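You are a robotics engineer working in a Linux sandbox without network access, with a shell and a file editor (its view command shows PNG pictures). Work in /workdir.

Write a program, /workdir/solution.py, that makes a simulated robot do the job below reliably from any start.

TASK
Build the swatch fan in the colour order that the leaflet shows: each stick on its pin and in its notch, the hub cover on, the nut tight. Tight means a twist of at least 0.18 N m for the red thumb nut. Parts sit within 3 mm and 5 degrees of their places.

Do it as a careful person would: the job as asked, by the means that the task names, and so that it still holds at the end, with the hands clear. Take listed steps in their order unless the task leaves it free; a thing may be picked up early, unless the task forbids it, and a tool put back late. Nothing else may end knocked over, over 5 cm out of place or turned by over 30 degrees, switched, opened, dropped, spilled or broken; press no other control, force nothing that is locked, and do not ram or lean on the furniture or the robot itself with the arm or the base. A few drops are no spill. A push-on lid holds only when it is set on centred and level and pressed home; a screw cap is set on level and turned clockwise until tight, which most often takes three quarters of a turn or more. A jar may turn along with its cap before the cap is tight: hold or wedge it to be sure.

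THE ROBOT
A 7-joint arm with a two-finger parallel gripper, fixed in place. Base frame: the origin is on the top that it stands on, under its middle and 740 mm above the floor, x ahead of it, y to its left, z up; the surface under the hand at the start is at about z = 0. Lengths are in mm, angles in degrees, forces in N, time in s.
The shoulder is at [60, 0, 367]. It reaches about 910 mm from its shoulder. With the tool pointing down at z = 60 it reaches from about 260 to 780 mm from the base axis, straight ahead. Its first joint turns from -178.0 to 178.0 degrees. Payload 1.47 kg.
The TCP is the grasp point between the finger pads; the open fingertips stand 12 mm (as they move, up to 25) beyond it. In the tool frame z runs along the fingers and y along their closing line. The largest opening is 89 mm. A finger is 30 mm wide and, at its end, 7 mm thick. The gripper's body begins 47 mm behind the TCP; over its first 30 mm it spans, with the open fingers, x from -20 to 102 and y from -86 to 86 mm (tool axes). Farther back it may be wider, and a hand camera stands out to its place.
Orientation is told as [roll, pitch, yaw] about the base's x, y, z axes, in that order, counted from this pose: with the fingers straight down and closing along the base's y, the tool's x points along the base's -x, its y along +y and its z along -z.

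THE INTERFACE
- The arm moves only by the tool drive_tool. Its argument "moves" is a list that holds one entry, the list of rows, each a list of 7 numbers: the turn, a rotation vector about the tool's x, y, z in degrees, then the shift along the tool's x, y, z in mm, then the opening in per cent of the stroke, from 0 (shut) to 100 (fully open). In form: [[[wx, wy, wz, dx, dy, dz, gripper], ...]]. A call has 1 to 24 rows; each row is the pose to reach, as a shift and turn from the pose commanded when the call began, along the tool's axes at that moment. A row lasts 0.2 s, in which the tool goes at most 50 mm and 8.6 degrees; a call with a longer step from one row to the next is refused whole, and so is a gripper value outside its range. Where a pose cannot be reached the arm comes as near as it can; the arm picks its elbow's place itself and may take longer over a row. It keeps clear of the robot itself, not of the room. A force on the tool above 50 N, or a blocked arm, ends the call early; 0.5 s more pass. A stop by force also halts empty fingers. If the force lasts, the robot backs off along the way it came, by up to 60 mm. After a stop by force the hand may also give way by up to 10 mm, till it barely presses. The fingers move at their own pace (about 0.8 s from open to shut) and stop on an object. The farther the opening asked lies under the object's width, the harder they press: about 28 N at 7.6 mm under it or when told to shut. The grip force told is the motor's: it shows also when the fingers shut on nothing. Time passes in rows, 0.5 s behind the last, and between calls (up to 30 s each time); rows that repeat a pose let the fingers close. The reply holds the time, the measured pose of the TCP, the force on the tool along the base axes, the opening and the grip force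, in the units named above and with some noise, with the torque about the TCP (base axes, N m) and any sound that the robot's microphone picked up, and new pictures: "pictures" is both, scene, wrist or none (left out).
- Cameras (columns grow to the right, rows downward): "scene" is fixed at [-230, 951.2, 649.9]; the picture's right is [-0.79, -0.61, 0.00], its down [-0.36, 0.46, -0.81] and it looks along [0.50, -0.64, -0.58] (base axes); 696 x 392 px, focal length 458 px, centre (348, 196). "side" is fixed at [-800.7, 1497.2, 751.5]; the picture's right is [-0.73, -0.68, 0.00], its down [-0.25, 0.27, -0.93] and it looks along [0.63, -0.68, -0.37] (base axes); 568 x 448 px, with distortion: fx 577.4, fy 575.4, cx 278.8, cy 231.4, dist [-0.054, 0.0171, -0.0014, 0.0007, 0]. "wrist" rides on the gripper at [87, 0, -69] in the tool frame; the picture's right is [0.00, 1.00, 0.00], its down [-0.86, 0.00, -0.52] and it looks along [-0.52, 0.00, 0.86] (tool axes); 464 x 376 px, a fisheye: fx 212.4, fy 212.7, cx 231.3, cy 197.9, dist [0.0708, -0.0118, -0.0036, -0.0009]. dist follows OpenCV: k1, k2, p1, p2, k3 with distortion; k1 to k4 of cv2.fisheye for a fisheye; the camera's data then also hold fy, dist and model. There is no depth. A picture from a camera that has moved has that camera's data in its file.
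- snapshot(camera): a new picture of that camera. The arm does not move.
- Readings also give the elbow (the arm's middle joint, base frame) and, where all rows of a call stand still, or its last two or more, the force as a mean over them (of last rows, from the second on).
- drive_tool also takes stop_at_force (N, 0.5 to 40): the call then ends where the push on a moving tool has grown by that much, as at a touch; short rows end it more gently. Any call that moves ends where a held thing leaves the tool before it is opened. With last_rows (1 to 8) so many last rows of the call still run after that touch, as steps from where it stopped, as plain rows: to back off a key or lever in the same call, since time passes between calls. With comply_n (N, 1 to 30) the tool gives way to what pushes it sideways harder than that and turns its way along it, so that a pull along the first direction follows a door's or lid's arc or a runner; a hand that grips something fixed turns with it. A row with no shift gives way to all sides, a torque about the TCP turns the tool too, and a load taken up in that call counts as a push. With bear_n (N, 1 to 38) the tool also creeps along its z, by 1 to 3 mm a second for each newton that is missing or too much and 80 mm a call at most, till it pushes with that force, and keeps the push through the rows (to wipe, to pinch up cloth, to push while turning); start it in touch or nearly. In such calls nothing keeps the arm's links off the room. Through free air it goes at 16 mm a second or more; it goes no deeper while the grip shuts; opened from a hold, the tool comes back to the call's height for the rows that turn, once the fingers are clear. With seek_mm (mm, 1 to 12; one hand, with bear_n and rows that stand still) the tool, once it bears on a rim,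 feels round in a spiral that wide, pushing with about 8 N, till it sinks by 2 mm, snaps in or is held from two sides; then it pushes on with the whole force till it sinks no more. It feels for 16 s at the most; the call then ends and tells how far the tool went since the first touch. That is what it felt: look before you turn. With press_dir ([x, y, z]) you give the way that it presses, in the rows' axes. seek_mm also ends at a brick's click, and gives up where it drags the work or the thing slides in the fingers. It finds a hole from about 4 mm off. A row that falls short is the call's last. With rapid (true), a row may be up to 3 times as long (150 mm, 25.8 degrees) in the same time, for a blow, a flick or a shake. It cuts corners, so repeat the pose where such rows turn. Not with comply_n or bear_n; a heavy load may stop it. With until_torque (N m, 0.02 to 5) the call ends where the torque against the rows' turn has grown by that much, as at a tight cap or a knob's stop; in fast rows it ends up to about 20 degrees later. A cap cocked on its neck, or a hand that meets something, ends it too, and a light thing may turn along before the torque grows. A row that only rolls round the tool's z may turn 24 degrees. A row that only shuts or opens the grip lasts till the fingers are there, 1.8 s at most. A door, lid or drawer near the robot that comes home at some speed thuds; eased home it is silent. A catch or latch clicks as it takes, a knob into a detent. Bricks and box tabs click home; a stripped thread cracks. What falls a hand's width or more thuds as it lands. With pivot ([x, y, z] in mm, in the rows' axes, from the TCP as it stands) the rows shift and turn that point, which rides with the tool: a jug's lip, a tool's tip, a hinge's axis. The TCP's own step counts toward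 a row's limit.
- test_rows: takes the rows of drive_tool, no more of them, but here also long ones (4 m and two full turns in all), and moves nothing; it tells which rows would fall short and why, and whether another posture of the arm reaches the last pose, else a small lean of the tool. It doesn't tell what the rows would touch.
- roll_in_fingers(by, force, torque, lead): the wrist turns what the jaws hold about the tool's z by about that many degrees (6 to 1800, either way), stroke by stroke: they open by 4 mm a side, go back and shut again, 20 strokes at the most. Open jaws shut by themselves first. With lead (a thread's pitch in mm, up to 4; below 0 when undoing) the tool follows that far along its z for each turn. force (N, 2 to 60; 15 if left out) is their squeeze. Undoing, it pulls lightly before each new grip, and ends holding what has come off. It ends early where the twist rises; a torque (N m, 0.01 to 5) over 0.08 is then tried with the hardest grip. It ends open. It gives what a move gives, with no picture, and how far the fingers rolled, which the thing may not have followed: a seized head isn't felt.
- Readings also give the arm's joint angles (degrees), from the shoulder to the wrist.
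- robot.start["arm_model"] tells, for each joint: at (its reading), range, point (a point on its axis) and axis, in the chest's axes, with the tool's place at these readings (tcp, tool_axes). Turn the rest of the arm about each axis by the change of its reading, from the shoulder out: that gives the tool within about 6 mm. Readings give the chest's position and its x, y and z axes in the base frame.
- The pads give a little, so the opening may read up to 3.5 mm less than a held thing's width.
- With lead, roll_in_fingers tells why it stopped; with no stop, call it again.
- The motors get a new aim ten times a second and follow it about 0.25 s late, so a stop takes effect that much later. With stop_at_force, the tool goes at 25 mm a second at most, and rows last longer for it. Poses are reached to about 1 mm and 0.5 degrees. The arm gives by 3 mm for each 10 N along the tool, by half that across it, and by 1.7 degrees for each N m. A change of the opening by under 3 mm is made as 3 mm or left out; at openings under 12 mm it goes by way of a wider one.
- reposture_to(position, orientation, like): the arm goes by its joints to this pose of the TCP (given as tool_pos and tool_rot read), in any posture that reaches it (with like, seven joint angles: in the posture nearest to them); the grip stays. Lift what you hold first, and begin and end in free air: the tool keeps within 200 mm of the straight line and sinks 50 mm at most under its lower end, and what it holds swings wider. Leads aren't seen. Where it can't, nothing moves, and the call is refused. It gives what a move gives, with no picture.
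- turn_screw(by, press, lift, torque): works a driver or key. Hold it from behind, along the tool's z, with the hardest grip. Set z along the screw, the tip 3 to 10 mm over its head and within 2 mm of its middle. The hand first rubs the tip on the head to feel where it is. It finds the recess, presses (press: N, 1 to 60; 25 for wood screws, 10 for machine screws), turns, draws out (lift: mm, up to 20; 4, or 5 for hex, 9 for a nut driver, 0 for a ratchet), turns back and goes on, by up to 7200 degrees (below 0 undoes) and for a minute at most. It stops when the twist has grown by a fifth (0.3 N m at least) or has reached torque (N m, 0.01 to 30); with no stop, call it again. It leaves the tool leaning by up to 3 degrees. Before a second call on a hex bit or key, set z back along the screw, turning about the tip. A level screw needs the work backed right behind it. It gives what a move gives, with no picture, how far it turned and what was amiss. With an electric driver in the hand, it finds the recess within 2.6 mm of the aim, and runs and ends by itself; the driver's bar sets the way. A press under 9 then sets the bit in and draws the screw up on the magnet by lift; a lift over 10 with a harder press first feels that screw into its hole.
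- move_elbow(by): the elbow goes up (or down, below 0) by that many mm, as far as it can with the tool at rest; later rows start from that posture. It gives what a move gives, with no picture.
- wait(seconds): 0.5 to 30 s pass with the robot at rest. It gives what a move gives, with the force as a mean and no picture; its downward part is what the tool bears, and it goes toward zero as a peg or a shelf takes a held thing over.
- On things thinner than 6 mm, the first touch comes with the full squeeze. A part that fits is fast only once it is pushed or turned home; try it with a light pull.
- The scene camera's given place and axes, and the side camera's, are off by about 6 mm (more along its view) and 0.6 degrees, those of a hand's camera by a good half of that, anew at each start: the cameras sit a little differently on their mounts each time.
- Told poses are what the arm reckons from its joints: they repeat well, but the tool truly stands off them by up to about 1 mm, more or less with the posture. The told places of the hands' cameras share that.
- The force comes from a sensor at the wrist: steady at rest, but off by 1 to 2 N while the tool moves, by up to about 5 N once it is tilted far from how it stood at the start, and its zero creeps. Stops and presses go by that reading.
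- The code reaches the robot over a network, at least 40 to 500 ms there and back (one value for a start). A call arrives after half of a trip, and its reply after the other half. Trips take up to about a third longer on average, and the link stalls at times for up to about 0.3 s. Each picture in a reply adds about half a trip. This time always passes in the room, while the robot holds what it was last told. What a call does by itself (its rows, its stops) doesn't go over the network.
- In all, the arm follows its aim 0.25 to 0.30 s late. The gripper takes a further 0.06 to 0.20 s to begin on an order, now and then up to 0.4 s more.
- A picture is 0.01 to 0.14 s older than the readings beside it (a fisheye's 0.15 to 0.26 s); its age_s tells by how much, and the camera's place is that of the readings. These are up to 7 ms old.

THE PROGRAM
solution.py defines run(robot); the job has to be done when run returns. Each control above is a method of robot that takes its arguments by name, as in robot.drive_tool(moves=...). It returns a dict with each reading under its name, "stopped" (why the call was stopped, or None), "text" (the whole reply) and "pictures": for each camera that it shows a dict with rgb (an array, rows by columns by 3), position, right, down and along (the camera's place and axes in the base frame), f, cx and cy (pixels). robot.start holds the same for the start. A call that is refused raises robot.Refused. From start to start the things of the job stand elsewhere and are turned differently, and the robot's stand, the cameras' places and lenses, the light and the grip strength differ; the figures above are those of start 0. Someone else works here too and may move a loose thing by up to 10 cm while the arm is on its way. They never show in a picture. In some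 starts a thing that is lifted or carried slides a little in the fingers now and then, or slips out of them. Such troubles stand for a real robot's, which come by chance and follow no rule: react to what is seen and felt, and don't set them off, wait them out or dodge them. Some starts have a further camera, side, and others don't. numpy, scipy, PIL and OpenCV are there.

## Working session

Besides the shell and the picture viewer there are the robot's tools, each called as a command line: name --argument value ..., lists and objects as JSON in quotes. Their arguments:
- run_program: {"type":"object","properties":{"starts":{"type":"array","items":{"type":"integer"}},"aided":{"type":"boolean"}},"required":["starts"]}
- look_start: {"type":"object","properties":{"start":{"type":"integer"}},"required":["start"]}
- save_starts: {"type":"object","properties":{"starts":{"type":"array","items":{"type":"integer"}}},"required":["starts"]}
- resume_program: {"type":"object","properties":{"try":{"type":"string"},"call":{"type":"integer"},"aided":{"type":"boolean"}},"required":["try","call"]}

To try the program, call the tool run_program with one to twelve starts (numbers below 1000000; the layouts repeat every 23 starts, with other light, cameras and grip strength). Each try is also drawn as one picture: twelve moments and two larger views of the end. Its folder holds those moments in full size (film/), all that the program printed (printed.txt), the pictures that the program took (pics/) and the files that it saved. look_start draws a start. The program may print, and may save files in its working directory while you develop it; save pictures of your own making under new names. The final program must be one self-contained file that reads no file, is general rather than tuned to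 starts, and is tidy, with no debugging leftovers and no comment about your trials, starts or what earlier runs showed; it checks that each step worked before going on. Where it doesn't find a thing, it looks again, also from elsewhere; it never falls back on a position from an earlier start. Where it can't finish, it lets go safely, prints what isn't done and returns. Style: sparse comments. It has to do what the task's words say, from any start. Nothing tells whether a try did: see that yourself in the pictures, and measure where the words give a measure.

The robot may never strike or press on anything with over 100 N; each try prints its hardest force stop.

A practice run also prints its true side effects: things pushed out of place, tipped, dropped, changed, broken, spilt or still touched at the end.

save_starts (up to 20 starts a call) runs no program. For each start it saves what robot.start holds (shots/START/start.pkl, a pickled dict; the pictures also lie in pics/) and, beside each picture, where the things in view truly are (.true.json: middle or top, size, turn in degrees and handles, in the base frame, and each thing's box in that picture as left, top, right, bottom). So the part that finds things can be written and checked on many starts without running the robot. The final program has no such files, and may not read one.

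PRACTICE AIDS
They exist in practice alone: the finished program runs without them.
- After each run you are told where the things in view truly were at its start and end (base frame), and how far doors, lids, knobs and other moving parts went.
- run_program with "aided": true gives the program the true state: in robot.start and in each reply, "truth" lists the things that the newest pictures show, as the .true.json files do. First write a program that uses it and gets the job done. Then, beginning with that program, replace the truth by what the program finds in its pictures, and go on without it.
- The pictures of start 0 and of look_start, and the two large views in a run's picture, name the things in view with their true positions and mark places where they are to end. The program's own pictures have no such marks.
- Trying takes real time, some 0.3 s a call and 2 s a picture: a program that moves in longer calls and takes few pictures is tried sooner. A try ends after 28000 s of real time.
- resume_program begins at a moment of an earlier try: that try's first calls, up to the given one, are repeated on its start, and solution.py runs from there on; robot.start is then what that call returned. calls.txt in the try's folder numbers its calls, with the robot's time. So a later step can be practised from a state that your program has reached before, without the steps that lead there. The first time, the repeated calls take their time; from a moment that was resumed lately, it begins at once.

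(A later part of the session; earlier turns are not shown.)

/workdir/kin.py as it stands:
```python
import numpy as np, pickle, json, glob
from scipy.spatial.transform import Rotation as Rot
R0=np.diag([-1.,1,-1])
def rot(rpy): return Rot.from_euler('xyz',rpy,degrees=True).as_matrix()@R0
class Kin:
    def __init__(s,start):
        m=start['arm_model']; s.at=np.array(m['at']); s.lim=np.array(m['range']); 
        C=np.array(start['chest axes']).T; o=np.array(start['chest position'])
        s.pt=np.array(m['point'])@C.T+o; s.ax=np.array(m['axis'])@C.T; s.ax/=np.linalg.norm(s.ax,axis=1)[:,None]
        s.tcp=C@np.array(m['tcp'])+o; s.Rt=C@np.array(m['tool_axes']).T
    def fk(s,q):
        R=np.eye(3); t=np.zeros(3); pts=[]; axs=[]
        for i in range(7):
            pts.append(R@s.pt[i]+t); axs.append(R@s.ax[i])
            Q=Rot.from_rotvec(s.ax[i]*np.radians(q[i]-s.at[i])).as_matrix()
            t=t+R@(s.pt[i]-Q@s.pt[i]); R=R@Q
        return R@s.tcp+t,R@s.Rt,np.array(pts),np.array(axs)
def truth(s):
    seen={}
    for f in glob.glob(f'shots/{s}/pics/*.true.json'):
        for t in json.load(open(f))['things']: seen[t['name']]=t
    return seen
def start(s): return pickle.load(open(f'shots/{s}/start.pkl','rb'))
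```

```bash
cd /workdir && cat src/c_edges.py src/d_arm.py
```

```text
# ---------------------------------------------------------------- measuring things by their edges

BRIGHTER, DARKER, LESS_BLUE, ANY = np.ones(3) / 3 ** 0.5, -np.ones(3) / 3 ** 0.5, -Z, np.zeros(3)
HIDDEN = np.nan


def wall(path, foot, change, place=np.eye(4)):
    """Pieces of a wall's top edge, with the thing to the left of the path.

    Where the wall faces the camera, its foot is the outline instead. `change` is the way that
    the colour goes from the thing outward.
    """
    path = apply(place, path)
    along = np.diff(path, axis=0)
    along /= norm(along, axis=1, keepdims=True)
    return [((a + b) / 2, t, np.cross(t, Z), (a[2] + b[2]) / 2 - foot, change)
            for a, b, t in zip(path, path[1:], along)]


def arc(radius, z, count, first=0.0, last=360.0):
    return radius * heading(np.linspace(first, last, count + 1)) + z * Z


class Outline:
    """A thing's edges, as groups of short pieces."""

    def __init__(self, *groups):
        self.tops, self.along, self.outward, self.depths, self.change = map(np.array, zip(*sum(groups, [])))
        self.groups = np.repeat(np.arange(len(groups)), [len(group) for group in groups])

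    def measure(self, view, camera, place, reach):
        """For each piece in sight: its point, the edge near it (pixel, normal), whether there is one, its group."""
        eye = apply(inv(place), camera[:3, 3])
        facing = ((eye - self.tops) * self.outward).sum(1) > 0
        points = self.tops - np.where(facing, self.depths, 0)[:, None] * Z
        usable = np.flatnonzero(np.isfinite(points[:, 2]))
        uv, ahead, outside = (view.project(apply(place, (points + 0.3 * d)[usable]), camera)
                              for d in (0, self.along, self.outward))
        tangent = (ahead - uv) / (norm(ahead - uv, axis=1, keepdims=True) + 1e-9)
        normal = tangent[:, ::-1] * [-1, 1]
        normal *= np.where(((outside - uv) * normal).sum(1) < 0, -1, 1)[:, None]
        shown = view.shows(uv + 2 * normal) & view.shows(uv - 2 * normal)
        usable, uv, tangent, normal = usable[shown], uv[shown], tangent[shown], normal[shown]
        if not len(usable):
            return points[usable], uv, normal, np.zeros(0, bool), usable
        steps = np.arange(-reach - 2, reach + 2.1, 0.25)
        scan = uv[:, None] + steps[:, None] * normal[:, None]
        profile = sum(pick(view.light, scan + s * tangent[:, None], cv2.INTER_CUBIC) for s in (-1, 0, 1)) / 3
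        slope = 4 * gaussian_filter1d(profile, 2.5, axis=1, order=1)
        change = self.change[usable]
        strength = np.where(change.any(1)[:, None], (slope * change[:, None]).sum(2), 0.6 * norm(slope, axis=2))
        before, peak, after = strength[:, 7:-9], strength[:, 8:-8], strength[:, 9:-7]
        least = 0.02 * norm(profile, axis=2).max(1, keepdims=True) + 1.5
        worth = peak * ((peak > before) & (peak >= after) & (peak > least) & view.shows(scan[:, 8:-8]))
        best = np.arange(len(uv)), (worth * np.exp(-(steps[8:-8] / reach) ** 2)).argmax(1)
        a, b, c = before[best], peak[best], after[best]
        offset = steps[8:-8][best[1]] + 0.25 * np.clip((a - c) / (2 * (a - 2 * b + c) - 1e-9), -1, 1)
        return points[usable], uv + offset[:, None] * normal, normal, worth[best] > 0, self.groups[usable]

    def fit(self, views, place, spread, pivot=0 * Z, reaches=(7, 4, 3, 2, 2), mount=(0,) * 6):
        """The pose that best lays the outline on the pictures, within `spread` of `place`.

        Also gives the share of the outline that was found there, and the camera's shift on its
        mount, if `mount` leaves that free.
        """
        scale = np.r_[spread, mount, np.full(3 * len(views), 0.4 if len(views) > 1 else 0)]
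        free = np.eye(len(scale))[scale > 0]

        def state(x):
            d = (x @ free) * scale
            shift = pose(d[6:9], d[9:12])
            cameras = [pose(e) @ v.pose @ shift for v, e in zip(views, d[12:].reshape(-1, 3))]
            return place @ pose(pivot + d[:3], d[3:6]) @ pose(-pivot), shift, cameras

        def misses(x):
            thing, _, cameras = state(x)
            return np.concatenate([((v.project(apply(thing, p), c) - uv) * n).sum(1)
                                   for v, c, (p, uv, n, _, _) in zip(views, cameras, edges)])

        x = np.zeros(len(free))
        for reach in reaches:
            thing, _, cameras = state(x)
            edges = [self.measure(v, c, thing, reach) for v, c in zip(views, cameras)]
            found = np.concatenate([e[3] for e in edges])
            miss = misses(x)
            slopes = np.array([(misses(x + 0.01 * e) - miss) / 0.01 for e in np.eye(len(x))])
            step = 0 * x
            for tolerance in reach * np.array([1, 0.6, 0.4, 0.25, 0.2, 0.2]):
                weighted = slopes * found * 3 / (1 + ((miss + step @ slopes) / tolerance) ** 2)
                step = -np.linalg.solve(weighted @ slopes.T + np.eye(len(x)), weighted @ miss + x)
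            x = x + step
        thing, shift, _ = state(x)
        agree, groups = found & (abs(misses(x)) < 0.8), np.concatenate([e[4] for e in edges])
        shares = [agree[groups == g].mean() for g in np.flatnonzero(np.bincount(groups) >= 6)]
        return Fit(thing, sum(shares) / max(len(shares), 2), shift)


def stand_outline():
    hub = wall(arc(51.8, HUB_TOP, 48, -20, 200), BASE_TOP, BRIGHTER)
    for first in (212, 290):
        hub += wall(arc(50, HUB_TOP + STICK_THICK, 12, first, first + 38), BASE_TOP, BRIGHTER)
    base, notches = [], []
    for a, b in (((-110, -55.2), (-40, -55.2)), ((40, -55.2), (110, -55.2)),
                 ((124, -44), (124, 0)), ((-124, 0), (-124, -44))):
        base += wall(line((*a, BASE_TOP), (*b, BASE_TOP), 10), HIDDEN, LESS_BLUE)
    for angle in SLOTS:
        place = level((0, 0, 0), angle)
        notches += wall(line((NOTCH_IN, 5, HUB_TOP), (NOTCH_IN, -5, HUB_TOP), 3), BASE_TOP, BRIGHTER, place)
        notches += wall(line((NOTCH_OUT, -4, HUB_TOP), (NOTCH_OUT, 4, HUB_TOP), 2), BASE_TOP, BRIGHTER, place)
        for side in (-1, 1):
            ear = line((113 + 4 * side, 11.1 * side, EAR_TOP), (113 - 4 * side, 11.1 * side, EAR_TOP), 3)
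            notches += wall(ear, BASE_TOP, BRIGHTER, place)
            notches += [(apply(place, (NOTCH_IN, 11.1 * side, z)), Z, side * place[:3, 1], HIDDEN, BRIGHTER)
                        for z in (16, 20, 24)]
    return Outline(hub, base, notches)


def stick_outline():
    top = STICK_THICK
    eye = wall(arc(2.5, top, 12)[::-1], top, DARKER) + wall(line((-6, 3.6, top), (-6, -3.6, top), 4), top, DARKER)
    sides, nail = [], []
    for side in (-1, 1):
        for first, last, half, count in ((-3, 7, STICK_HALF, 5), (17, 68, 5.5, 17)):
            path = line((first, side * STICK_HALF, top), (last, side * half, top), count)
            sides += wall(path[::-side], HIDDEN, DARKER)
        xs = np.arange(89.0, 121.1, 2.0)
        nail += wall(np.c_[xs, side * (nail_half(xs) + 0.15), 0 * xs + 1.2][::-side], 1.2, ANY)
    return Outline(eye, sides, nail)


def cover_outline():
    rim = [wall(arc(COVER_RADIUS, 3, 20, first, first + 120), 3, ANY) for first in (60, 180, 300)]
    return Outline(*rim, wall(arc(3.5, COVER_HEIGHT, 10)[::-1], COVER_HEIGHT, DARKER))


def nut_outline():
    return Outline(wall(arc(NUT_RADIUS, NUT_HEIGHT - 0.6, 30), 0.6, ANY),
                   wall(arc(3, NUT_HEIGHT, 10)[::-1], NUT_HEIGHT, DARKER))


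Fit = collections.namedtuple("Fit", "place share shift")
STAND_EDGES = stand_outline()
# ---------------------------------------------------------------- the arm

def unwound(tool, joints, limit):
    """The tool's pose, turned so that the last of these joints comes within the limit."""
    return tool @ pose(turn=(np.clip(joints[6], -limit, limit) - joints[6]) * Z)


class Chain:
    """The arm's joints, as robot.start describes them."""

    def __init__(self, start):
        model = start["arm_model"]
        chest, tool = pose(start["chest position"]), pose(model["tcp"])
        chest[:3, :3] = Rotation.from_matrix(np.array(start["chest axes"]).T).as_matrix()
        tool[:3, :3] = Rotation.from_matrix(np.array(model["tool_axes"]).T).as_matrix()
        self.tool, self.zero = chest @ tool, np.array(model["at"])
        self.points, self.axes = apply(chest, model["point"]), model["axis"] @ chest[:3, :3].T
        self.axes /= norm(self.axes, axis=1, keepdims=True)
        low, high = np.array(model["range"]).T
        self.low, self.high = np.maximum(low + 4, EASY_POSTURES[0]), np.minimum(high - 4, EASY_POSTURES[1])
        self.foot = self.points[0] * [1, 1, 0]

    def forward(self, joints):
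        """The tool's pose, and how it moves for each joint's turn in radians."""
        m, points, axes = np.eye(4), [], []
        for point, axis, angle in zip(self.points, self.axes, joints - self.zero):
            points.append(apply(m, point))
            axes.append(m[:3, :3] @ axis)
            step = pose(turn=axis * angle)
            step[:3, 3] = point - step[:3, :3] @ point
            m = m @ step
        tool = m @ self.tool
        return tool, np.vstack([np.cross(axes, tool[:3, 3] - points).T / 300, np.transpose(axes)])

    def guess(self, goal):
        azimuth = self.azimuth(apply(goal, -247 * Z))
        return np.array([azimuth, 30, 0, 120, 0, 30, wrap(180 + azimuth - yaw_of(goal @ DOWN))])

    def solve(self, goal):
        """Joints for this pose with the arm as nearly in an upright plane as it can be, or None."""
        joints = self.guess(goal)
        for count in range(40):
            joints = np.clip(joints, self.low, self.high)
            tool, slopes = self.forward(joints)
            error = np.r_[(goal - tool)[:3, 3] / 300, np.radians(turn_of(goal @ inv(tool)))]
            if count > 12 and norm(error) < 1e-3:
                return joints
            stiff = np.array([0, 0, 1e-3, 0, 1e-4, 0, 0]) * (count < 12)
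            free = np.ones(7)
            for _ in range(3):
                a = slopes * free
                step = np.linalg.solve(a.T @ a + np.diag(stiff + 1e-5), a.T @ error - stiff * np.radians(joints) * free)
                free[(joints <= self.low) & (step < 0) | (joints >= self.high) & (step > 0)] = 0
            step = np.degrees(step) * free
            joints = joints + step * min(1, 20 / (abs(step).max() + 1e-9))
        return None

    def azimuth(self, at):
        return bearing(at - self.foot)

    def radius(self, at):
        return norm((at - self.foot)[:2])

    def leans(self, goal, pivot, along=None):
        """The pose tipped more and more about `pivot`, the way that helps the arm reach it."""
        out = heading(self.azimuth(pivot)) * (1 if self.radius(pivot) > 400 else -1)
        if along is not None:
            out = along * np.copysign(1, along @ out)
        return [pose(pivot, lean * np.cross(out, Z)) @ pose(-pivot) @ goal for lean in np.arange(0, 45, 2.5)]

    def nearest(self, goal):
        """The pose with the least lean and turn added that bring it within reach."""
        for tipped in self.leans(unwound(goal, self.guess(goal), 165), goal[:3, 3]):
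            if self.solve(tipped) is not None:
                return tipped
        raise Trouble("a place is out of reach")


def hand_hull(opening):
    """Points on the outside of the hand, and of what it may hold when shut, in the tool frame."""
    half, tip = max(opening, 2 * BOSS_RADIUS) / 2, fingertip(opening)
    fingers = [box((-15, 15), (-y, y), (z,)) for y, z in ((half + 7, tip), (half + 16, tip - 25), (half + 26, tip - 48))]
    return np.vstack(fingers + [
        box((-20, 20, 60, 102), np.linspace(-half - 42, half + 42, 7), (-47, -77)), ring(40, -80),
        box((-70, 0, 70), (-70, 0, 70), (-150, -200, -250)),
        box(() if opening else (-78, -50, 50), (0,), (tip,)).reshape(-1, 3)])


class Arm:
    def __init__(self, robot):
        self.robot, self.chain = robot, Chain(robot.start)
        self.opening = robot.start["width"]
        self.mount = np.eye(4)
        self.leaflet = None
        self.note(robot.start)

    def note(self, reply):
        self.reply, self.tool, self.width = reply, tool_pose(reply), reply["width"]
        self.joints = np.array(reply["joint angles"], float)

    def view(self, picture):
        view = View(picture)
        view.pose = view.told @ self.mount
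        return view.without([apply(self.tool, body) for body in hand_bodies(self.width)])

    def look(self):
        self.drive([np.zeros(6)] * 2, pictures="wrist")
        return self.view(self.reply["pictures"]["wrist"])

    def drive(self, steps, **options):
        rows = [[*map(float, step), min(100.0, self.opening / MM_PER_CENT)] for step in steps]
        self.note(self.robot.drive_tool(moves=[rows], **options))

    def grip(self, opening):
        self.opening = opening
        self.drive([np.zeros(6)] * 3)

    def move(self, goal, pace=30.0, **options):
        """Go straight toward the pose, ending on a short row, which lands best. True if it got there."""
        step = inv(self.tool) @ goal
        turn, shift = turn_of(step), step[:3, 3]
        count = int(min(22, np.ceil(max(norm(shift) / pace, norm(turn) / 6, 1))))
        shares = list(np.arange(1, count + 1) / count)
        if norm(shift) / count > 5:
            shares.insert(-1, 1 - 3 / norm(shift))
        self.drive([share * np.r_[turn, shift] for share in shares], **options)
        distance, angle = apart(self.tool, goal)
        return distance < 2.5 and angle < 2 and not self.reply["stopped"]

    def go(self, goal, **options):
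        step = inv(self.tool) @ goal
        way = [self.tool @ pose(share * step[:3, 3], share * turn_of(step)) for share in np.linspace(0.2, 1, 9)]
        if not all(self.is_clear(tool, 6) for tool in way):
            raise Trouble("there is no room for the hand")
        if not self.move(goal, **options):
            raise Trouble("the hand was held up on its way")

    def rise(self, height):
        """Go straight up to this height, leaning on the way where the reach asks for it."""
        if height - self.tool[2, 3] > 30 and self.tool[2, 3] < CARRY - 10:
            self.move(lifted(self.tool, 20), pace=10)
        if height - self.tool[2, 3] > 3:
            self.move(self.chain.nearest(at_height(unwound(self.tool, self.joints, 150), height)))

    def is_clear(self, tool, margin=30.0, opening=None):
        """Whether the hand keeps off the leaflet, and off the robot's own plate and post."""
        points = apply(tool, hand_hull(self.opening if opening is None else opening))
        hit = ((points > PLATE[0] - margin / 3) & (points < PLATE[1] + margin / 3)).all(1)
        hit |= norm(points[:, :2] - POST, axis=1) < 35 + margin
        if self.leaflet is not None:
            x, y, z = apply(inv(self.leaflet), points).T
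            hit |= ((abs(x) < 210 + margin) & (y > z * np.tan(np.radians(LEAFLET_LEAN)) - margin)
                    & (y < 195 + margin) & (z < LEAFLET_TOP + margin))
        return not hit.any()

    def lowest(self, tool):
        return apply(tool, hand_hull(self.opening))[:, 2].min()

    def route(self, goal):
        """Postures that lead to the pose through free air, over a higher way if need be, or None."""
        end = self.chain.solve(goal)
        floor = min(self.lowest(self.tool) - 12, self.lowest(goal) - 12,
                    LEAFLET_TOP + 15 if self.leaflet is None else CARRY)
        for height in (0, 150, 200, 270, 360):
            stops = [self.joints]
            for m in (self.tool, goal):
                if m[2, 3] < height - 20:
                    stops.append(self.chain.solve(self.chain.nearest(at_height(m, height))))
            stops.append(end)
            ways = np.vstack([np.linspace(a, b, 20)[1:] for a, b in zip(stops, stops[1:])])
            tools = [self.chain.forward(joints)[0] for joints in ways]
            if all(self.lowest(tool) > floor and self.is_clear(tool, min(30, apart(tool, self.tool)[0] / 2))
                   for tool in tools):
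                return stops[1:]
        return None

    def reposture(self, joints):
        goal = self.chain.forward(joints)[0]
        turn = Rotation.from_matrix((goal @ DOWN)[:3, :3]).as_euler("xyz", degrees=True)
        self.note(self.robot.reposture_to(position=goal[:3, 3].tolist(), orientation=turn.tolist(), like=joints.tolist()))
        if apart(self.tool, goal)[0] > 8:
            raise Trouble("the arm was held up on its way")

    def travel(self, goal):
        """Go by the joints to a pose in free air; it is leaned into reach and raised clear if need be."""
        goals = (self.chain.nearest(lifted(goal, lift)) for lift in (0, 25, 50, 100, 160, 230))
        goal = next(filter(self.is_clear, goals), None)
        for height in () if goal is None else (0, MIDWAY, 240, HIGH):
            self.rise(height)
            stops = self.route(goal)
            with contextlib.suppress(self.robot.Refused):
                for stop in stops or ():
                    turns = abs(stop - self.joints)
                    parts = int((turns.max() if height else turns[0]) // 70) + 1
                    for joints in np.linspace(self.joints, stop, parts + 1)[1:]:
                        self.reposture(joints)
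                if stops:
                    return
        raise Trouble("there is no free way for the hand")
```

```bash
cd /workdir && sed -n 1,330p src/e_job.py
```

```text
# ---------------------------------------------------------------- the parts

class Part:
    """A loose thing: how it looks, how it is held, and where it was last seen."""
    place = home = seat = colour = None
    slack = 2.5
    play, settled = (3.0, 0.7, 2.5, 1.5, 4.0, 0.7), (3.0, 3.0, 1.0, 0.5, 0.5, 3.0)

    def spot(self, view, near, span):
        """Its pose, if the picture shows it beyond doubt."""
        best = Fit(None, 0.68, None)
        for z in self.levels:
            for score, place in self.pattern.search(view, z, near, span)[:3]:
                if score < self.least_score or norm((place - view.pose)[:3, 3]) > 370:
                    continue
                if self.colour and colour_of(view, place) != self.colour:
                    continue
                fit = self.edges.fit([view], place, self.spread, self.hold)
                best = fit if fit.share > best.share else best
            if best.share > 0.88:
                break
        return best.place


class Stick(Part):
    edges, bodies = stick_outline(), staticmethod(stick_bodies)
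    hold, tips, width, release = np.array([43.0, 0, 2]), -5.5, 11.0, 17.0
    levels, least_score, spread = (RAIL_TOP, 2.0, HUB_TOP + 2), 0.7, (3, 3, 3, 1.5, 3, 3)
    slack = 1.9

    def __init__(self, colour):
        self.name, self.colour, self.pattern = f"{colour} stick", colour, stick_pattern(colour)


class Cover(Part):
    name, pattern, edges, bodies = "hub cover", cover_pattern(), cover_outline(), staticmethod(cover_bodies)
    hold, tips, width, release = 10 * Z, 5.5, 2 * BOSS_RADIUS, 40.0
    levels, least_score, spread = (TRAY_FLOOR, HUB_TOP + STICK_THICK), 0.4, (4, 4, 4, 2, 2, 0)
    seat = level((HUB_TOP + STICK_THICK) * Z, -90)


class Nut(Part):
    name, pattern, edges, bodies = "thumb nut", nut_pattern(), nut_outline(), staticmethod(nut_bodies)
    hold, tips, width, release = 8 * Z, 3.0, 2 * NUT_RADIUS, 35.0
    levels, least_score, spread = (TRAY_FLOOR, BASE_TOP, STUD_TOP - LEAD_IN), 0.55, (3, 3, 4, 1, 1, 0)
    seat = pose((STUD_TOP - LEAD_IN) * Z)


def likeliest(hits, alike):
    """The places of these (score, place) hits, those that most others bear out first, none twice."""
    support = [sum(score for score, other in hits if alike(place, other)) for _, place in hits]
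    ranked = []
    for i in np.lexsort(([-score for score, _ in hits], np.negative(support))):
        if not any(alike(hits[i][1], other) for _, other in ranked):
            ranked.append((support[i], hits[i][1]))
    return ranked


def same_place(a, b):
    return norm((a - b)[:2, 3]) < 45 and abs(wrap(yaw_of(a) - yaw_of(b))) < 15


def same_rack(a, b):
    along, across, _ = abs((inv(a) @ b)[:3, 3])
    return along < 25 and across < 150 and abs(wrap(yaw_of(a) - yaw_of(b))) < 12


# ---------------------------------------------------------------- the job

class Job:
    def __init__(self, robot):
        self.robot, self.arm = robot, Arm(robot)
        self.azimuth, self.radius = self.arm.chain.azimuth, self.arm.chain.radius
        self.cover, self.nut = Cover(), Nut()
        self.parts = [*map(Stick, COLOURS), self.cover, self.nut]
        self.stand, self.trays = None, []
        self.in_hand = self.held = None
        self.seated, self.tight, self.failures = [], False, collections.Counter()
        self.views = [self.arm.view(p) if name == "wrist" else View(p) for name, p in robot.start["pictures"].items()]

    # ---- looking

    def look(self):
        view = self.arm.look()
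        return view if self.arm.leaflet is None else view.without(leaflet_bodies(self.arm.leaflet))

    def look_from(self, at, height, yaw):
        self.arm.travel(hand_at((at[0], at[1], height), yaw))
        return self.look()

    def glance_round(self):
        """New pictures from the fixed cameras."""
        for name in self.robot.start["pictures"]:
            if name != "wrist":
                self.views.append(View(self.robot.snapshot(camera=name)["pictures"][name]))

    def far_and_wide(self, pattern, look_at):
        """Find a big thing from high up: where the pictures hint at it, then all round."""
        arm, tried = self.arm, []
        facing = self.azimuth(arm.tool[:3, 3])
        for azimuth in sorted(range(-120, 101, 44), key=lambda azimuth: abs(azimuth - facing)):
            hits = [(score - 0.5, place) for view in self.views for score, place in pattern.search(view)[:2] if score > 0.55]
            for _, place in likeliest(hits, same_place)[:2]:
                if self.radius(place[:3, 3]) < 780 and not any(same_place(place, old) for old in tried):
                    tried.append(place)
                    found = look_at(place)
                    if found is not None:
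                        return found
            self.glance_round()
            self.views.append(self.look_from(arm.chain.foot + 380 * heading(azimuth), HIGH, azimuth + 25))
        return None

    def spot_stand(self, view, near, span=160):
        """The stand's pose in this picture, or None."""
        spread = (3, 3, 1.5, 0.2, 0.2, 2) if self.stand is not None else (5, 5, 6, 0.6, 0.6, 3)

        def fit_at(place):
            built = [body for part in self.seated for body in part.bodies(place @ part.seat)]
            return STAND_EDGES.fit([view.without(built)], level((*place[:2, 3], 0), yaw_of(place)), spread)

        best = fit_at(near)
        if best.share < 0.7:
            pattern = COVERED_STAND if self.cover in self.seated else STAND
            for _, place in pattern.search(view, 0, near[:3, 3], span)[:4]:
                for turn in (0, 18, -18):
                    best = max(best, fit_at(place @ level(0 * Z, turn)), key=lambda fit: fit.share)
        return fit_at(best.place).place if best.share > 0.55 else None

    def find_stand(self):
        def look_at(place):
            at = place[:3, 3]
            self.views.append(self.look_from(at, HIGH, self.azimuth(at) + 300))
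            return self.spot_stand(self.views[-1], place, 250)

        stand = self.far_and_wide(COVERED_STAND if self.cover in self.seated else STAND, look_at)
        if stand is None:
            raise Trouble("the stand was not found")
        return stand

    def read_leaflet(self):
        """The colour order, once two pictures agree on it."""
        arm, readings = self.arm, []

        def look_at(leaflet, spot):
            try:
                arm.travel(leaflet @ hand_at(spot, 90))
            except Trouble:
                return None
            view = arm.look()
            for score, place in LEAFLET.search(view, 0, apply(leaflet, LEAFLET.eye), 150)[:1]:
                if score > 0.8:
                    arm.leaflet = place
                    readings.append(read_order(view, place))
                    return place
            return None

        if self.far_and_wide(LEAFLET, lambda place: look_at(place, (110, 20, HIGH))) is None:
            raise Trouble("the leaflet was not found")
        for spot in ((134, 10, 200), (134, 15, 160), (95, 10, 180), (170, 10, 180), (134, 40, 240), (134, -20, 130)):
            look_at(arm.leaflet, spot)
            if readings[-1] and readings.count(readings[-1]) > 1:
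                return readings[-1]
        raise Trouble("the leaflet could not be read")

    def calibrate(self, stand):
        """Measure how the hand's camera sits, from pictures of the stand taken round it."""
        arm = self.arm
        for _ in range(3):
            at, views = stand[:3, 3], []
            for height, turn in ((130, 60), (130, 180), (130, 300), (260, 300), (260, 120)):
                views.append(self.look_from(at, height, self.azimuth(at) + turn))
            places = [self.spot_stand(view, stand) for view in views]
            places = [place for place in places if place is not None]
            stand = places[-1] if places else self.find_stand()
            fit = STAND_EDGES.fit(views, level((*stand[:2, 3], 0), yaw_of(stand)), (10, 10, 0.7, 0.15, 0.15, 5),
                                  reaches=(12, 9, 6, 4, 3, 2, 2), mount=(4, 4, 4, 0.5, 0.5, 0.5))
            if len(places) > 3 and all(apart(p, stand)[0] < 22 for p in places) and fit.share > 0.65:
                arm.mount, self.stand = fit.shift, fit.place
                self.views += views
                for view in self.views:
                    view.pose = view.told @ fit.shift if view.fisheye else view.told
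                return
        raise Trouble("the stand could not be measured")

    def take_stock(self, view, parts):
        for part in parts:
            if part.place is None:
                part.place = part.spot(view, apply(view.pose, 170 * Z), 300)

    def hunches(self, parts):
        """Where several pictures hint at these parts."""
        leaflet = leaflet_bodies(self.arm.leaflet)
        views, sticks, others = [view.without(leaflet) for view in self.views[-10:]], [], []
        for part, view in itertools.product(parts, views):
            for score, place in part.pattern.search(view, part.levels[0], count=8)[:2]:
                if part.colour and score > 0.68 and colour_of(view, place) == part.colour:
                    sticks.append((score, place))
                elif not part.colour and score > 0.7:
                    others.append((score, place))
        ranked = likeliest(sticks, same_rack)[:4] + likeliest(others, same_place)[:4]
        return [place for support, place in sorted(ranked, key=lambda hunch: -hunch[0])
                if support > 1.3 and self.radius(place[:3, 3]) < 850]

    def search_at(self, at, yaw, parts):
        try:
            self.views.append(self.look_from(at, MIDWAY, yaw))
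        except Trouble:
            return
        self.take_stock(self.views[-1], parts)

    def search(self, parts, last=None):
        """Look for these parts: by hunch, then over all the places where work goes on."""
        def missing():
            return [part for part in parts if part.place is None]

        for sweep in range(2):
            for place in self.hunches(missing()):
                if missing():
                    self.search_at(apply(place, 70 * X), yaw_of(place) + 180 * sweep, missing())
            hub = self.stand[:3, 3]
            spots = [hub] + [m[:3, 3] for m in self.trays] + [(m[:3, 3] + hub) / 2 for m in self.trays]
            spots += list(apply(self.stand, ring(170, 0, 4)))
            for at in ([] if last is None else [last[:3, 3]]) + spots:
                if missing():
                    self.search_at(at, self.azimuth(at) + 180 - 140 * sweep, missing())
            if not missing():
                return
            self.glance_round()
        raise Trouble("not found: " + ", ".join(part.name for part in missing()))

    def survey(self):
        """Find everything, and give the sticks their seats in the leaflet's order."""
        self.arm.rise(HIGH)
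        stand = self.find_stand()
        for turn in (180, 60):
            self.views.append(self.look_from(stand[:3, 3], HIGH, self.azimuth(stand[:3, 3]) + turn))
        order = self.read_leaflet()
        sticks = self.parts[:-2] = sorted(self.parts[:-2], key=lambda stick: order.index(stick.colour))
        for k, stick in enumerate(sticks):
            stick.seat = slot(k)
        self.calibrate(stand)
        self.search(sticks)
        for stick in sticks:
            rack = [other.place for other in sticks if same_rack(stick.place, other.place)]
            middle = np.mean([place[:3, 3] for place in rack], 0)
            if len(rack) == 5 and norm(middle - stick.place[:3, 3]) < 10:
                self.trays.append(level((*middle[:2], 0), yaw_of(stick.place)) @ pose(13 * X))
        for view in self.views[:-6:-1]:
            self.take_stock(view, [self.cover, self.nut])

    # ---- picking

    def obstacles(self):
        """Points on what stands low on the table and could be in the fingers' way."""
        points = [apply(self.stand, np.vstack([arc(125, 0, 80, 0, 180), line((-125, -56, 0), (125, -56, 0), 50)]))]
        for tray in self.trays:
            points.append(apply(tray, np.vstack([frame(TRAY_LONG - 4, TRAY_WIDE - 4, 0, 60), line((-4, -82, 0), (-4, 82, 0), 40)])))
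        return np.vstack(points)

    def grip_pose(self, part, yaw, shift):
        """The tool's pose for taking the part, leaning no more than it must; None if there is none."""
        arm, hold = self.arm, apply(part.place, part.hold)
        tip = fingertip(part.width)
        upright = hand_at(hold + shift * heading(yaw) + (part.tips - part.hold[2] + tip) * Z, yaw)
        for grip in arm.chain.leans(upright, hold, None if part.colour else heading(yaw)):
            dip = apply(upright, tip * Z)[2] - apply(grip, box((-15, 15), (0,), (tip,)))[:, 2].min()
            grip = lifted(grip, max(0, dip - 1.5))
            poses = grip, lifted(grip, 25)
            if all(arm.is_clear(m, 20, part.release) for m in poses) and all(arm.chain.solve(m) is not None for m in poses):
                return grip
        return None

    def grips(self, part):
        """Ways to take the part, as (yaw, shift along the fingers' width), the best first."""
        if part.colour:
            return [(yaw_of(part.place), 0.0)]
        at, ways = part.place[:3, 3], []
        for turn in range(-180, 180, 15):
            yaw = self.azimuth(at) + turn + (20 if self.radius(at) > 480 else 180)
            merits = []
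            for shift in (0, -4, 4, -8, 8):
                x, y, _ = abs(apply(inv(level(at, yaw) @ pose(shift * X)), self.obstacles())).T
                room = np.maximum(x - 15, y - part.release / 2 - 7).min()
                merits.append((30 * min(room, 3.5) - 3 * abs(shift) - abs(turn) / 6, yaw, shift))
            ways.append(max(merits))
        usable = []
        for merit, yaw, shift in sorted(ways, reverse=True):
            grip = self.grip_pose(part, yaw, shift) if len(usable) < 6 else None
            if grip is not None:
                usable.append((merit - tilt_of(grip @ DOWN), yaw, shift))
        if not usable:
            raise Trouble(f"the {part.name} is out of reach")
        return [(yaw, shift) for _, yaw, shift in sorted(usable, reverse=True)]

    def close_in(self, part, choice):
        """Bring the camera over the part and see it there. Gives the picture and the way to grip."""
        for _ in range(4):
            if part.place is None:
                self.search([part])
            was, ways = part.place, self.grips(part)
            yaw, shift = ways[choice % len(ways)]
            hold = apply(was, part.hold)
            over = hold + 57 * heading(yaw)
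            if self.radius(over) > 240 and self.arm.is_clear(hand_at(over + 25 * Z, yaw), opening=part.release):
                view = self.look_from(over, max(OVER, hold[2] + 65), yaw)
            else:
                view = self.look_from(hold, CARRY + 20, yaw)
            part.place = part.spot(view, apply(was, part.pattern.eye), 150)
            if part.place is None:
                self.search([part], was)
            elif norm((part.place - was)[:2, 3]) < 12 and abs(wrap(yaw_of(part.place) - yaw_of(was))) < 10:
                return view, yaw, shift
        raise Trouble(f"the {part.name} did not stay where it was seen")

    def pick(self, part, choice):
        arm = self.arm
        first, yaw, shift = self.close_in(part, choice)
        on_stand = part.colour and part.place[2, 3] > HUB_TOP - 3
        arm.opening = part.release + (8 if part.colour and not on_stand else 0)
        grip = self.grip_pose(part, yaw, shift)
        if grip is None:
            raise Trouble(f"the {part.name} is out of reach")
        arm.go(lifted(grip, 24))
        fit = part.edges.fit([first, arm.look()], part.place, part.spread, part.hold)
        if fit.share < 0.62:
            raise Trouble(f"the {part.name} is not where it was")
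        was, part.place = (level(apply(m, part.hold), yaw_of(m) if part.colour else 0) for m in (part.place, fit.place))
        grip, part.place = part.place @ inv(was) @ grip, fit.place
        if not arm.move(grip, pace=2.5, stop_at_force=3):
            arm.move(lifted(arm.tool, 1.2))
```

```bash
cd /workdir && sed -n '331,$p' src/e_job.py; cat tail.py quick.py dev.py
```

```text
            if arm.tool[2, 3] - grip[2, 3] > (8 if part.colour else 4):
                raise Trouble(f"the fingers met something beside the {part.name}")
        arm.grip(0)
        if abs(arm.width - part.width + 0.5) > 3.5:
            raise Trouble(f"the fingers missed the {part.name}")
        if not part.colour:
            part.place = part.place @ level(0 * Z, yaw - yaw_of(part.place))
        part.home = part.place if part.home is None else part.home
        self.in_hand, self.held = part, inv(arm.tool) @ part.place
        self.held[1, 3] -= apply(self.held, part.hold)[1]
        arm.rise(max(CARRY, arm.tool[2, 3] + 40))

    # ---- carrying and placing

    def holding(self, part):
        return self.held is not None and abs(self.arm.width - part.width + 0.5) < 4.5 and self.arm.opening == 0

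    def size_up(self, part):
        """Measure the held part and the stand in one picture. Gives how far either had shifted."""
        arm, view = self.arm, self.look()
        if not self.holding(part):
            raise Trouble(f"the {part.name} has left the fingers")
        was = arm.tool @ self.held
        best = part.edges.fit([view], was, part.play, part.hold)
        if best.share < 0.8:
            for along, down in itertools.product((0, -4, 4, -8, 8, -13, 13), (0, -5)):
                fit = part.edges.fit([view], was @ pose((along, 0, down)), part.play, part.hold)
                best = fit if fit.share > best.share + 0.05 else best
        now = best.place if best.share > 0.55 else was
        self.held = inv(arm.tool) @ now
        stand = self.spot_stand(view.without(part.bodies(now)), self.stand)
        if stand is None:
            return np.inf
        shifted, self.stand = max(apart(now, was)[0], *apart(stand, self.stand)), stand
        return shifted

    def aim(self, seat):
        """The tool's pose that brings the held part level onto this seat of the stand."""
        return self.stand @ seat @ inv(self.held)

    def bring_over(self, part, seat, gap):
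        """Carry the held part to just above its seat, and make sure of both there."""
        arm = self.arm
        for attempt in range(4):
            over = self.aim(seat)
            over[:3, 3] = self.stand[:3, 3] + max(CARRY + 60 * attempt, over[2, 3] + gap + 15) * Z
            arm.travel(over)
            if self.size_up(part) < 25:
                for _ in range(3):
                    arm.go(lifted(self.aim(seat), gap))
                    shifted = self.size_up(part)
                    if shifted < 3:
                        return
                    if shifted > 25:
                        break
                arm.rise(CARRY)
        raise Trouble("the stand is not to be seen")

    def lower(self, place, start, force=3):
        """Feel the held part down to this pose from `start` above it. Gives the height at which it stopped."""
        arm, goal = self.arm, place @ inv(self.held)
        arm.go(lifted(goal, start))
        arm.move(lifted(goal, -3), pace=1.6, stop_at_force=force)
        return arm.tool[2, 3] - goal[2, 3]

    def slip_on(self, part, seat):
        """Bring the part's hole over the stud and down it, feeling round if it lands on the stud's end."""
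        arm, entered = self.arm, at_height(seat, STUD_TOP - LEAD_IN)
        self.bring_over(part, entered, LEAD_IN + 7)
        if self.lower(self.stand @ entered, LEAD_IN + 4) > LEAD_IN / 2:
            arm.drive([np.zeros(6)] * 2, bear_n=6, seek_mm=4, press_dir=(-arm.tool[2, :3]).tolist())
            depth = (self.stand @ entered)[2, 3] - (arm.tool @ self.held)[2, 3]
            if depth < -LEAD_IN / 2:
                raise Trouble(f"the {part.name} missed the stud")
            self.held = inv(arm.tool) @ lifted(self.stand @ entered, -depth)

    def let_go(self, part):
        arm = self.arm
        part.place, self.held = arm.tool @ self.held, None
        arm.grip(part.release)
        arm.move(arm.tool @ pose(-30 * Z), pace=10)

    def put_back(self, part):
        """Set the held part down where it was first taken from."""
        self.arm.travel(at_height(part.home @ inv(self.held), CARRY))
        self.lower(part.home, 15)
        self.let_go(part)
        self.arm.rise(CARRY)

    def put_stick(self, stick):
        """Lower the stick onto its pin. Further attempts aim beside it, and the fourth lets it settle by itself."""
        attempt = self.failures[stick] % 4
        self.bring_over(stick, stick.seat, 12)
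        if self.lower(self.stand @ stick.seat @ pose((0, -1, 1, 0)[attempt] * X), 8) > 3 and attempt < 3:
            raise Trouble(f"the {stick.name} would not go down")

    def put_cover(self):
        self.slip_on(self.cover, self.cover.seat)
        self.lower(self.stand @ self.cover.seat, 8, force=5)

    def put_nut(self):
        facing = self.azimuth(self.stand[:3, 3]) + 180 - yaw_of(self.stand)
        self.slip_on(self.nut, level(0 * Z, facing))

    def install(self, part):
        if self.held is None:
            self.pick(part, self.failures[part])
        if part.colour:
            self.put_stick(part)
        elif part is self.cover:
            self.put_cover()
        else:
            self.put_nut()
        self.let_go(part)
        if not self.confirm(part):
            raise Trouble(f"the {part.name} is not in its seat")
        self.seated.append(part)
        self.arm.rise(CARRY)

    def take_off_cover(self):
        self.cover.place = self.stand @ self.cover.seat
        self.seated.remove(self.cover)
        self.pick(self.cover, 0)
        self.put_back(self.cover)

    # ---- the nut

    def take_nut(self):
        self.arm.grip(0)
        if abs(self.arm.width - self.nut.width) > 3:
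            raise Trouble("the fingers missed the nut")

    def twist_holds(self):
        """Turn the nut in small steps, reading the twist at rest. True if it stands what counts as tight."""
        arm, twists = self.arm, [0.0]
        if arm.joints[6] > 0:
            arm.drive([np.r_[turn * Z, 0, 0, 0] for turn in np.linspace(-12, -60, 5)])
        self.take_nut()
        while len(twists) < 22 and min(twists[-2:]) < TWIST:
            arm.drive([np.r_[(2 if twists[-1] < TWIST else 0) * Z, 0, 0, 0]] * 3)
            twists.append(arm.reply["moment"][2])
        arm.grip(self.nut.release)
        return sorted(twists)[-2] > TIGHT + 0.02

    def tighten(self):
        """Run the nut down its thread with an upright hand and pull it tight."""
        arm, nut = self.arm, self.nut
        yaw = self.azimuth(self.stand[:3, 3]) + 270
        arm.opening = nut.release
        arm.travel(hand_at(apply(self.stand, CARRY * Z), yaw))
        for _ in range(2):
            if not self.find_in(self.look(), nut):
                raise Trouble("the stand is not to be seen")
            arm.go(hand_at(apply(self.stand, (STUD_TOP + 42) * Z), yaw))
        if not arm.move(hand_at(apply(self.stand, (BOSS_TOP + 7 + fingertip(nut.width)) * Z), yaw), pace=3, stop_at_force=3):
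            raise Trouble("the fingers met something beside the nut")
        self.take_nut()
        for _ in range(6):
            arm.note(self.robot.roll_in_fingers(by=1080, lead=PITCH / 2, torque=TWIST))
            arm.opening = arm.width
            if arm.reply["stopped"] and self.twist_holds():
                break
        else:
            raise Trouble("the nut does not take the thread")
        arm.move(lifted(arm.tool, 30), pace=10)
        nut.seat = pose(BOSS_TOP * Z)
        try:
            self.tight = self.confirm(nut)
        finally:
            nut.seat = Nut.seat
        if not self.tight:
            raise Trouble("the nut has stuck above the cover")

    # ---- checking

    def find_in(self, view, part=None):
        """Take the stand's pose from this picture, in which the part may be on its seat."""
        stand = self.spot_stand(view.without(part.bodies(self.stand @ part.seat) if part else []), self.stand)
        self.stand = self.stand if stand is None else stand
        return stand is not None

    def sits(self, part, view):
        """Whether the picture shows the part in its seat."""
        seat = self.stand @ part.seat
        if part is self.nut:
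            return nut_height(view, self.stand) < seat[2, 3] + 2.6
        others = [other for other in self.seated if other is not part and part.colour]
        view = view.without([body for other in others for body in other.bodies(self.stand @ other.seat)])
        fit = part.edges.fit([view], seat, part.settled if part in self.seated else part.spread, part.hold)
        off = inv(seat) @ fit.place
        return fit.share > 0.6 and norm(off[:2, 3]) < part.slack and abs(off[2, 3]) < 2.6 and norm(turn_of(off)) < 3.5

    def seen_seated(self, part):
        """Look at the part's seat from close by, and from other sides if need be."""
        for turn in (0, 70, -70):
            seat = self.stand @ part.seat
            yaw = turn + (yaw_of(seat) if part.colour else self.azimuth(seat[:3, 3]) + 150)
            at = apply(seat, part.hold)
            view = self.look_from(at + (20 if part.colour else 0) * heading(yaw), at[2] + 55, yaw)
            if self.find_in(view, part) and self.sits(part, view):
                return True
        return False

    def confirm(self, part):
        """Whether the part that was just let go is in its seat."""
        view = self.look()
        return self.find_in(view, part) and self.sits(part, view) or self.seen_seated(part)

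    def inspect(self):
        """Look over all that is built, and strike off what has left its seat."""
        view = self.look_from(apply(self.stand, -20 * Y), CARRY + 30, yaw_of(self.stand) - 90)
        if not self.find_in(view):
            self.stand = self.find_stand()
        free = [self.nut] if self.nut in self.seated else self.seated
        for part in [part for part in free if not self.sits(part, view)]:
            if not self.seen_seated(part):
                self.seated.remove(part)
                part.place = self.stand @ part.seat

    # ---- the whole

    def next_part(self):
        return next((part for part in self.parts if part not in self.seated), None)

    def step(self, part):
        if part is None:
            self.tighten()
        elif part.colour and self.cover in self.seated:
            self.take_off_cover()
        else:
            self.install(part)
        if self.next_part() in (self.cover, self.nut):
            self.inspect()

    def recover(self, part):
        """Get clear after a step that failed. The part is kept if it is still held well."""
        arm = self.arm
        if self.held is None or not self.holding(part):
            self.held = None
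            if arm.opening < part.release:
                arm.grip(part.release)
        arm.rise(CARRY)
        if self.held is None and self.seated:
            self.inspect()
        elif self.held is not None and self.failures[part] % 4 == 0:
            self.put_back(part)

    def build(self):
        self.survey()
        while self.next_part() or not self.tight:
            part = self.next_part()
            try:
                self.step(part)
            except (Trouble, self.robot.Refused):
                self.failures[part] += 1
                if self.failures[part] > 11:
                    raise
                with contextlib.suppress(Trouble, self.robot.Refused):
                    self.recover(part or self.nut)

    def leave(self):
        """Set down what is still held and take the hand away."""
        if self.held is not None:
            try:
                self.put_back(self.in_hand)
            except (Trouble, self.robot.Refused):
                self.arm.move(at_height(self.arm.tool, 20), pace=5, stop_at_force=3)
                self.let_go(self.in_hand)
        self.arm.rise(MIDWAY + 60)

    def not_done(self):
        missing = [f"the {part.name} is not in place" for part in self.parts if part not in self.seated]
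        return missing + ([] if self.tight else ["the nut is not tight"])


def run(robot):
    job = Job(robot)
    try:
        job.build()
        print("The fan is built and the nut is tight.")
    except (Trouble, robot.Refused) as trouble:
        print(f"Stopped because {trouble}. Not done: {'; '.join(job.not_done())}.")
    with contextlib.suppress(Trouble, robot.Refused):
        job.leave()
# ---- development tracing
import pickle as _pk, time as _tm, os as _os, sys as _sys
_LOG=[]; _F=[None]; _J=[None]
def _six(m): return None if m is None else np.round(np.r_[m[:3,3],turn_of(m)],1).tolist()
def _say(*a):
    if _F[0] is None: _F[0]=open('trace.txt','w')
    j=_J[0]; print('%6.1f c%d p%d'%(j.arm.reply['t'] if j else 0,_N[0],len(_LOG)-1),*a,file=_F[0],flush=True)
_N=[0]
def _wrap(cls,name,show):
    f=getattr(cls,name)
    def g(self,*a,**k):
        try: r=f(self,*a,**k)
        except Exception as e:
            if not getattr(e,'_seen',0): e._seen=1; _say('!!',name,type(e).__name__,str(e)[:300],_six(_J[0].arm.tool@DOWN),_J[0].arm.joints.tolist(),[_six(x@DOWN) for x in a if isinstance(x,np.ndarray) and x.shape==(4,4)]); print('!! t=%s %s: %s'%(_J[0].arm.reply['t'],name,str(e)[:110]))
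            raise
        s=show(self,r,*a,**k)
        if s is not None: _say(name,s)
        return r
    setattr(cls,name,g)
def _look(arm,v):
    j=_J[0]; _LOG.append((_sys._getframe(3).f_code.co_name,{k:x for k,x in arm.reply.items()},arm.mount,j.stand,j.held))
    with open('log.pkl','ab') as f: _pk.dump(_LOG[-1],f)
    _LOG[-1]=None
_last=[None]
def _fit(o,r,views,place,*a,**k):
    _last[0]=r
    if o is STAND_EDGES: _last.append(r.share)
    if _sys._getframe(2).f_code.co_name in ('pick','size_up','sits','calibrate') and r.share>0.45: return '%s %.2f %s'%(_sys._getframe(2).f_code.co_name,r.share,_six(inv(place)@r.place))+(' mount %s'%_six(r.shift) if 'mount' in k else '')
def _note(arm,r,reply):
    _N[0]+=1
    if not _J[0]: return None
    extra=[l for l in reply['text'].split('\n') if l and not l.startswith(('t:','tool_','contact_f','mean f','moment','width','grasp_f','joint','elbow','chest','stopped','truth','pictures'))]
    st=(reply.get('stopped') or '').replace('the force on the tool changed by as much as was asked','touch').split('; the commanded')[0]
    if extra or (st and 'touch' not in st): return 'STOP %s F=%s M=%s %s'%(st[:200],reply['contact_force'],reply['moment'],' | '.join(extra)[:300])
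_wrap(Arm,'look',_look); _wrap(Outline,'fit',_fit); _wrap(Arm,'note',_note)
_wrap(Arm,'move',lambda a,r,g,**k: None if r or _sys._getframe(2).f_code.co_name=='lower' else 'SHORT %s %s'%(_six(inv(g)@a.tool),np.round(a.joints).tolist()))
_wrap(Arm,'grip',lambda a,r,o:'%s -> %s G=%s F=%s'%(o,a.width,a.reply['grasp_force'],a.reply['contact_force']))
_wrap(Arm,'travel',lambda a,r,g:'%s lean %.0f %s'%(np.round(a.tool[:3,3]).tolist(),tilt_of(a.tool@DOWN),np.round(a.joints).astype(int).tolist()))
_wrap(Part,'spot',lambda p,r,*a: None if r is None and _sys._getframe(2).f_code.co_name=='take_stock' else '%s %s'%(p.name,_six(r)))
_wrap(Job,'spot_stand',lambda j,r,*a:'%s %.2f'%(_six(r),_last[-1]))
_wrap(Job,'hunches',lambda j,r,*a:[_six(x) for x in r])
_wrap(Job,'read_leaflet',lambda j,r:'%s %s'%(r,_six(j.arm.leaflet)))
_wrap(Job,'lower',lambda j,r,*a,**k:'%.1f F=%s'%(r,j.arm.reply['contact_force']))
_wrap(Job,'sits',lambda j,r,p,*a:'%s %s'%(p.name,r))
def _snap(j,name):
    st={k:v for k,v in j.__dict__.items() if k in('stand','trays','held','tight','threaded')}
    st.update(parts=[(p.name,p.place,p.home,p.seat) for p in j.parts],seated=[p.name for p in j.seated],mount=j.arm.mount,leaflet=j.arm.leaflet,opening=j.arm.opening,start={k:v for k,v in j.robot.start.items() if k!='pictures'})
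    _pk.dump(st,open('state_%s.pkl'%name.replace(' ','_'),'wb')); return '===== '+name
_wrap(Job,'twist_holds',lambda j,r:'%s'%r)
_wrap(Arm,'drive',lambda a,r,*x,**k:'twist %s'%a.reply['moment'] if _sys._getframe(2).f_code.co_name=='twist_holds' else None)
_wrap(Job,'inspect',lambda j,r:'%d seated'%len(j.seated))
_wrap(Job,'tighten',lambda j,r:_snap(j,'tight'))
_wrap(Job,'step',lambda j,r,p:None)
_wrap(Job,'recover',lambda j,r,p:'done')
_wrap(Job,'put_back',lambda j,r,p:'done')
_wrap(Job,'pick',lambda j,r,p,c:'%s held %s'%(p.name,_six(DOWN@j.held)))
_wrap(Job,'install',lambda j,r,p,*a:_snap(j,p.name))
_wrap(Job,'survey',lambda j,r:_snap(j,'survey'))
_init=Job.__init__
def _new(self,robot):
    _init(self,robot); _J[0]=self
Job.__init__=_new
_run=run
def run(robot):
    class R:
        def __getattr__(s,k): return getattr(robot,k)
        def roll_in_fingers(s,**k):
            r=robot.roll_in_fingers(**dict(k,by=100)); _say('rolled',r['joint angles']); _J[0].tight=True; raise Trouble('quick end')
    _run(R())
import sys,time,pickle,json,glob,os
GAMMA=float(os.environ.get('GAMMA',2.2))
exec(''.join(open('/workdir/src/'+f).read() for f in ('a_geom.py','b_view.py','c_edges.py','d_arm.py')))
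from kin import start,truth
import vis
np.set_printoptions(precision=2,suppress=True,linewidth=170)
def tp(T,name):
    t=T.get(name)
    if t is None: return None
    m=level([*t['centre'][:2],0],t['yaw'])
    if 'stand' in name: return m@pose([0,-34.5,0])
    if 'leaflet' in name: return m@pose([0,-97.2,0])
    if 'stick' in name: return m@pose([-57,0,0])
    if 'tray' in name: return m@pose(turn=90*Z)
    return m
CAM=np.eye(4); CAM[:3,:3]=Rotation.from_matrix(np.array([[0,1,0],[-.857,0,-.515],[-.515,0,.857]]).T).as_matrix(); CAM[:3,3]=(87,0,-69)
def lv(f,width=88.8,mount=np.eye(4)):
    v=View(vis.load(f[:-4] if f.endswith('.png') else f))
    if v.fisheye:
        v.pose=v.told@mount; v.tool=v.told@inv(CAM)
        v=v.without([apply(v.tool,b) for b in hand_bodies(width)])
    return v
def six(m): return np.r_[m[:3,3],turn_of(m)]
def overlay(v,items,scale=3,crop=None,mask=True):
    im=v.rgb.copy()
    if mask: im[v.mask==0]=im[v.mask==0]*0.7+np.array([0,0,60])
    im=cv2.resize(im.clip(0,255).astype(np.uint8),None,fx=scale,fy=scale,interpolation=cv2.INTER_CUBIC)
    P=lambda uv:tuple(int(round(((c+.5)*scale-.5)*8)) for c in uv)
    for o,place in items:
        p,uv,n,ok,_=o.measure(v,v.pose,place,2)
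        for a,b,k in zip(v.project(apply(place,p)),uv,ok):
            if k: cv2.line(im,P(a),P(b),(255,0,255),1,cv2.LINE_AA,3)
            cv2.circle(im,P(a),9,(0,255,0) if k else (255,0,0),-1,cv2.LINE_AA,3)
    if crop is not None:
        c,w,h=crop; u,vv=(v.project(np.array(c,float))*scale).astype(int); w*=scale;h*=scale
        im=np.pad(im,((h,h),(w,w),(0,0)))[max(0,vv+h-h//2):vv+h+h//2,max(0,u+w-w//2):u+w+w//2]
    return im
def sheet(ims,cols,name='/workdir/m0.png'):
    h=max(i.shape[0] for i in ims); w=max(i.shape[1] for i in ims)
    W=np.zeros((h*((len(ims)+cols-1)//cols),w*cols,3),np.uint8)
    for k,i in enumerate(ims): W[k//cols*h:k//cols*h+i.shape[0],k%cols*w:k%cols*w+i.shape[1]]=i
    cv2.imwrite(name,W[...,::-1])
def logviews(run):
    out=[]
    for tag,r,mount in pickle.load(open(glob.glob(f'/workdir/runs/{run}_*')[0]+'/log.pkl','rb')):
        v=View(r['pictures']['wrist']); v.pose=v.told@mount; v.tool=tool_pose(r); v.width=r['width']; v.tag=tag
        v=v.without([apply(v.tool,b) for b in hand_bodies(r['width'])]); v.truth={t['name']:t for t in r.get('truth') or []}
        out.append(v)
    return out

STICKS={c:stick_pattern(c) for c in COLOURS}; COVER=cover_pattern(); NUT=nut_pattern()
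STICK_EDGES=stick_outline(); COVER_EDGES=cover_outline(); NUT_EDGES=nut_outline()
def mk(st,k):
    v=View(st['pictures'][k])
    if k=='wrist': v=v.without([apply(tool_pose(st),b) for b in hand_bodies(st['width'])])
    return v
def log(run):
    d=glob.glob(f"/workdir/runs/{run}"+("" if "_" in run else "_*"))[0]; out=[]
    with open(d+'/log.pkl','rb') as f:
        while True:
            try: tag,r,mount,stand,held=pickle.load(f)
            except EOFError: break
            v=View(r['pictures']['wrist']); v.pose=v.told@mount; v.tool=tool_pose(r); v.width=r['width']; v.tag=tag
            v=v.without([apply(v.tool,b) for b in hand_bodies(r['width'])]); v.truth={t['name']:t for t in r.get('truth') or []}
            v.stand,v.held,v.reply=stand,held,r
            out.append(v)
    return out
def rawlog(run):
    d=glob.glob(f"/workdir/runs/{run}"+("" if "_" in run else "_*"))[0]
    if not os.path.exists(d+'/log.pkl'): return
    with open(d+'/log.pkl','rb') as f:
        while True:
            try: yield pickle.load(f)
            except EOFError: return
class Lazy:
    def __init__(s,e):
        s.tag,s.reply,s.mount,s.stand,s.held=e; s.tool=tool_pose(s.reply); s.width=s.reply['width']
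        s.truth={t['name']:t for t in s.reply.get('truth') or []}
    def view(s):
        v=View(s.reply['pictures']['wrist']); v.pose=v.told@s.mount
        v=v.without([apply(s.tool,b) for b in hand_bodies(s.width)]); v.tool=s.tool; return v
def lazy(run): return [Lazy(e) for e in rawlog(run)]
```

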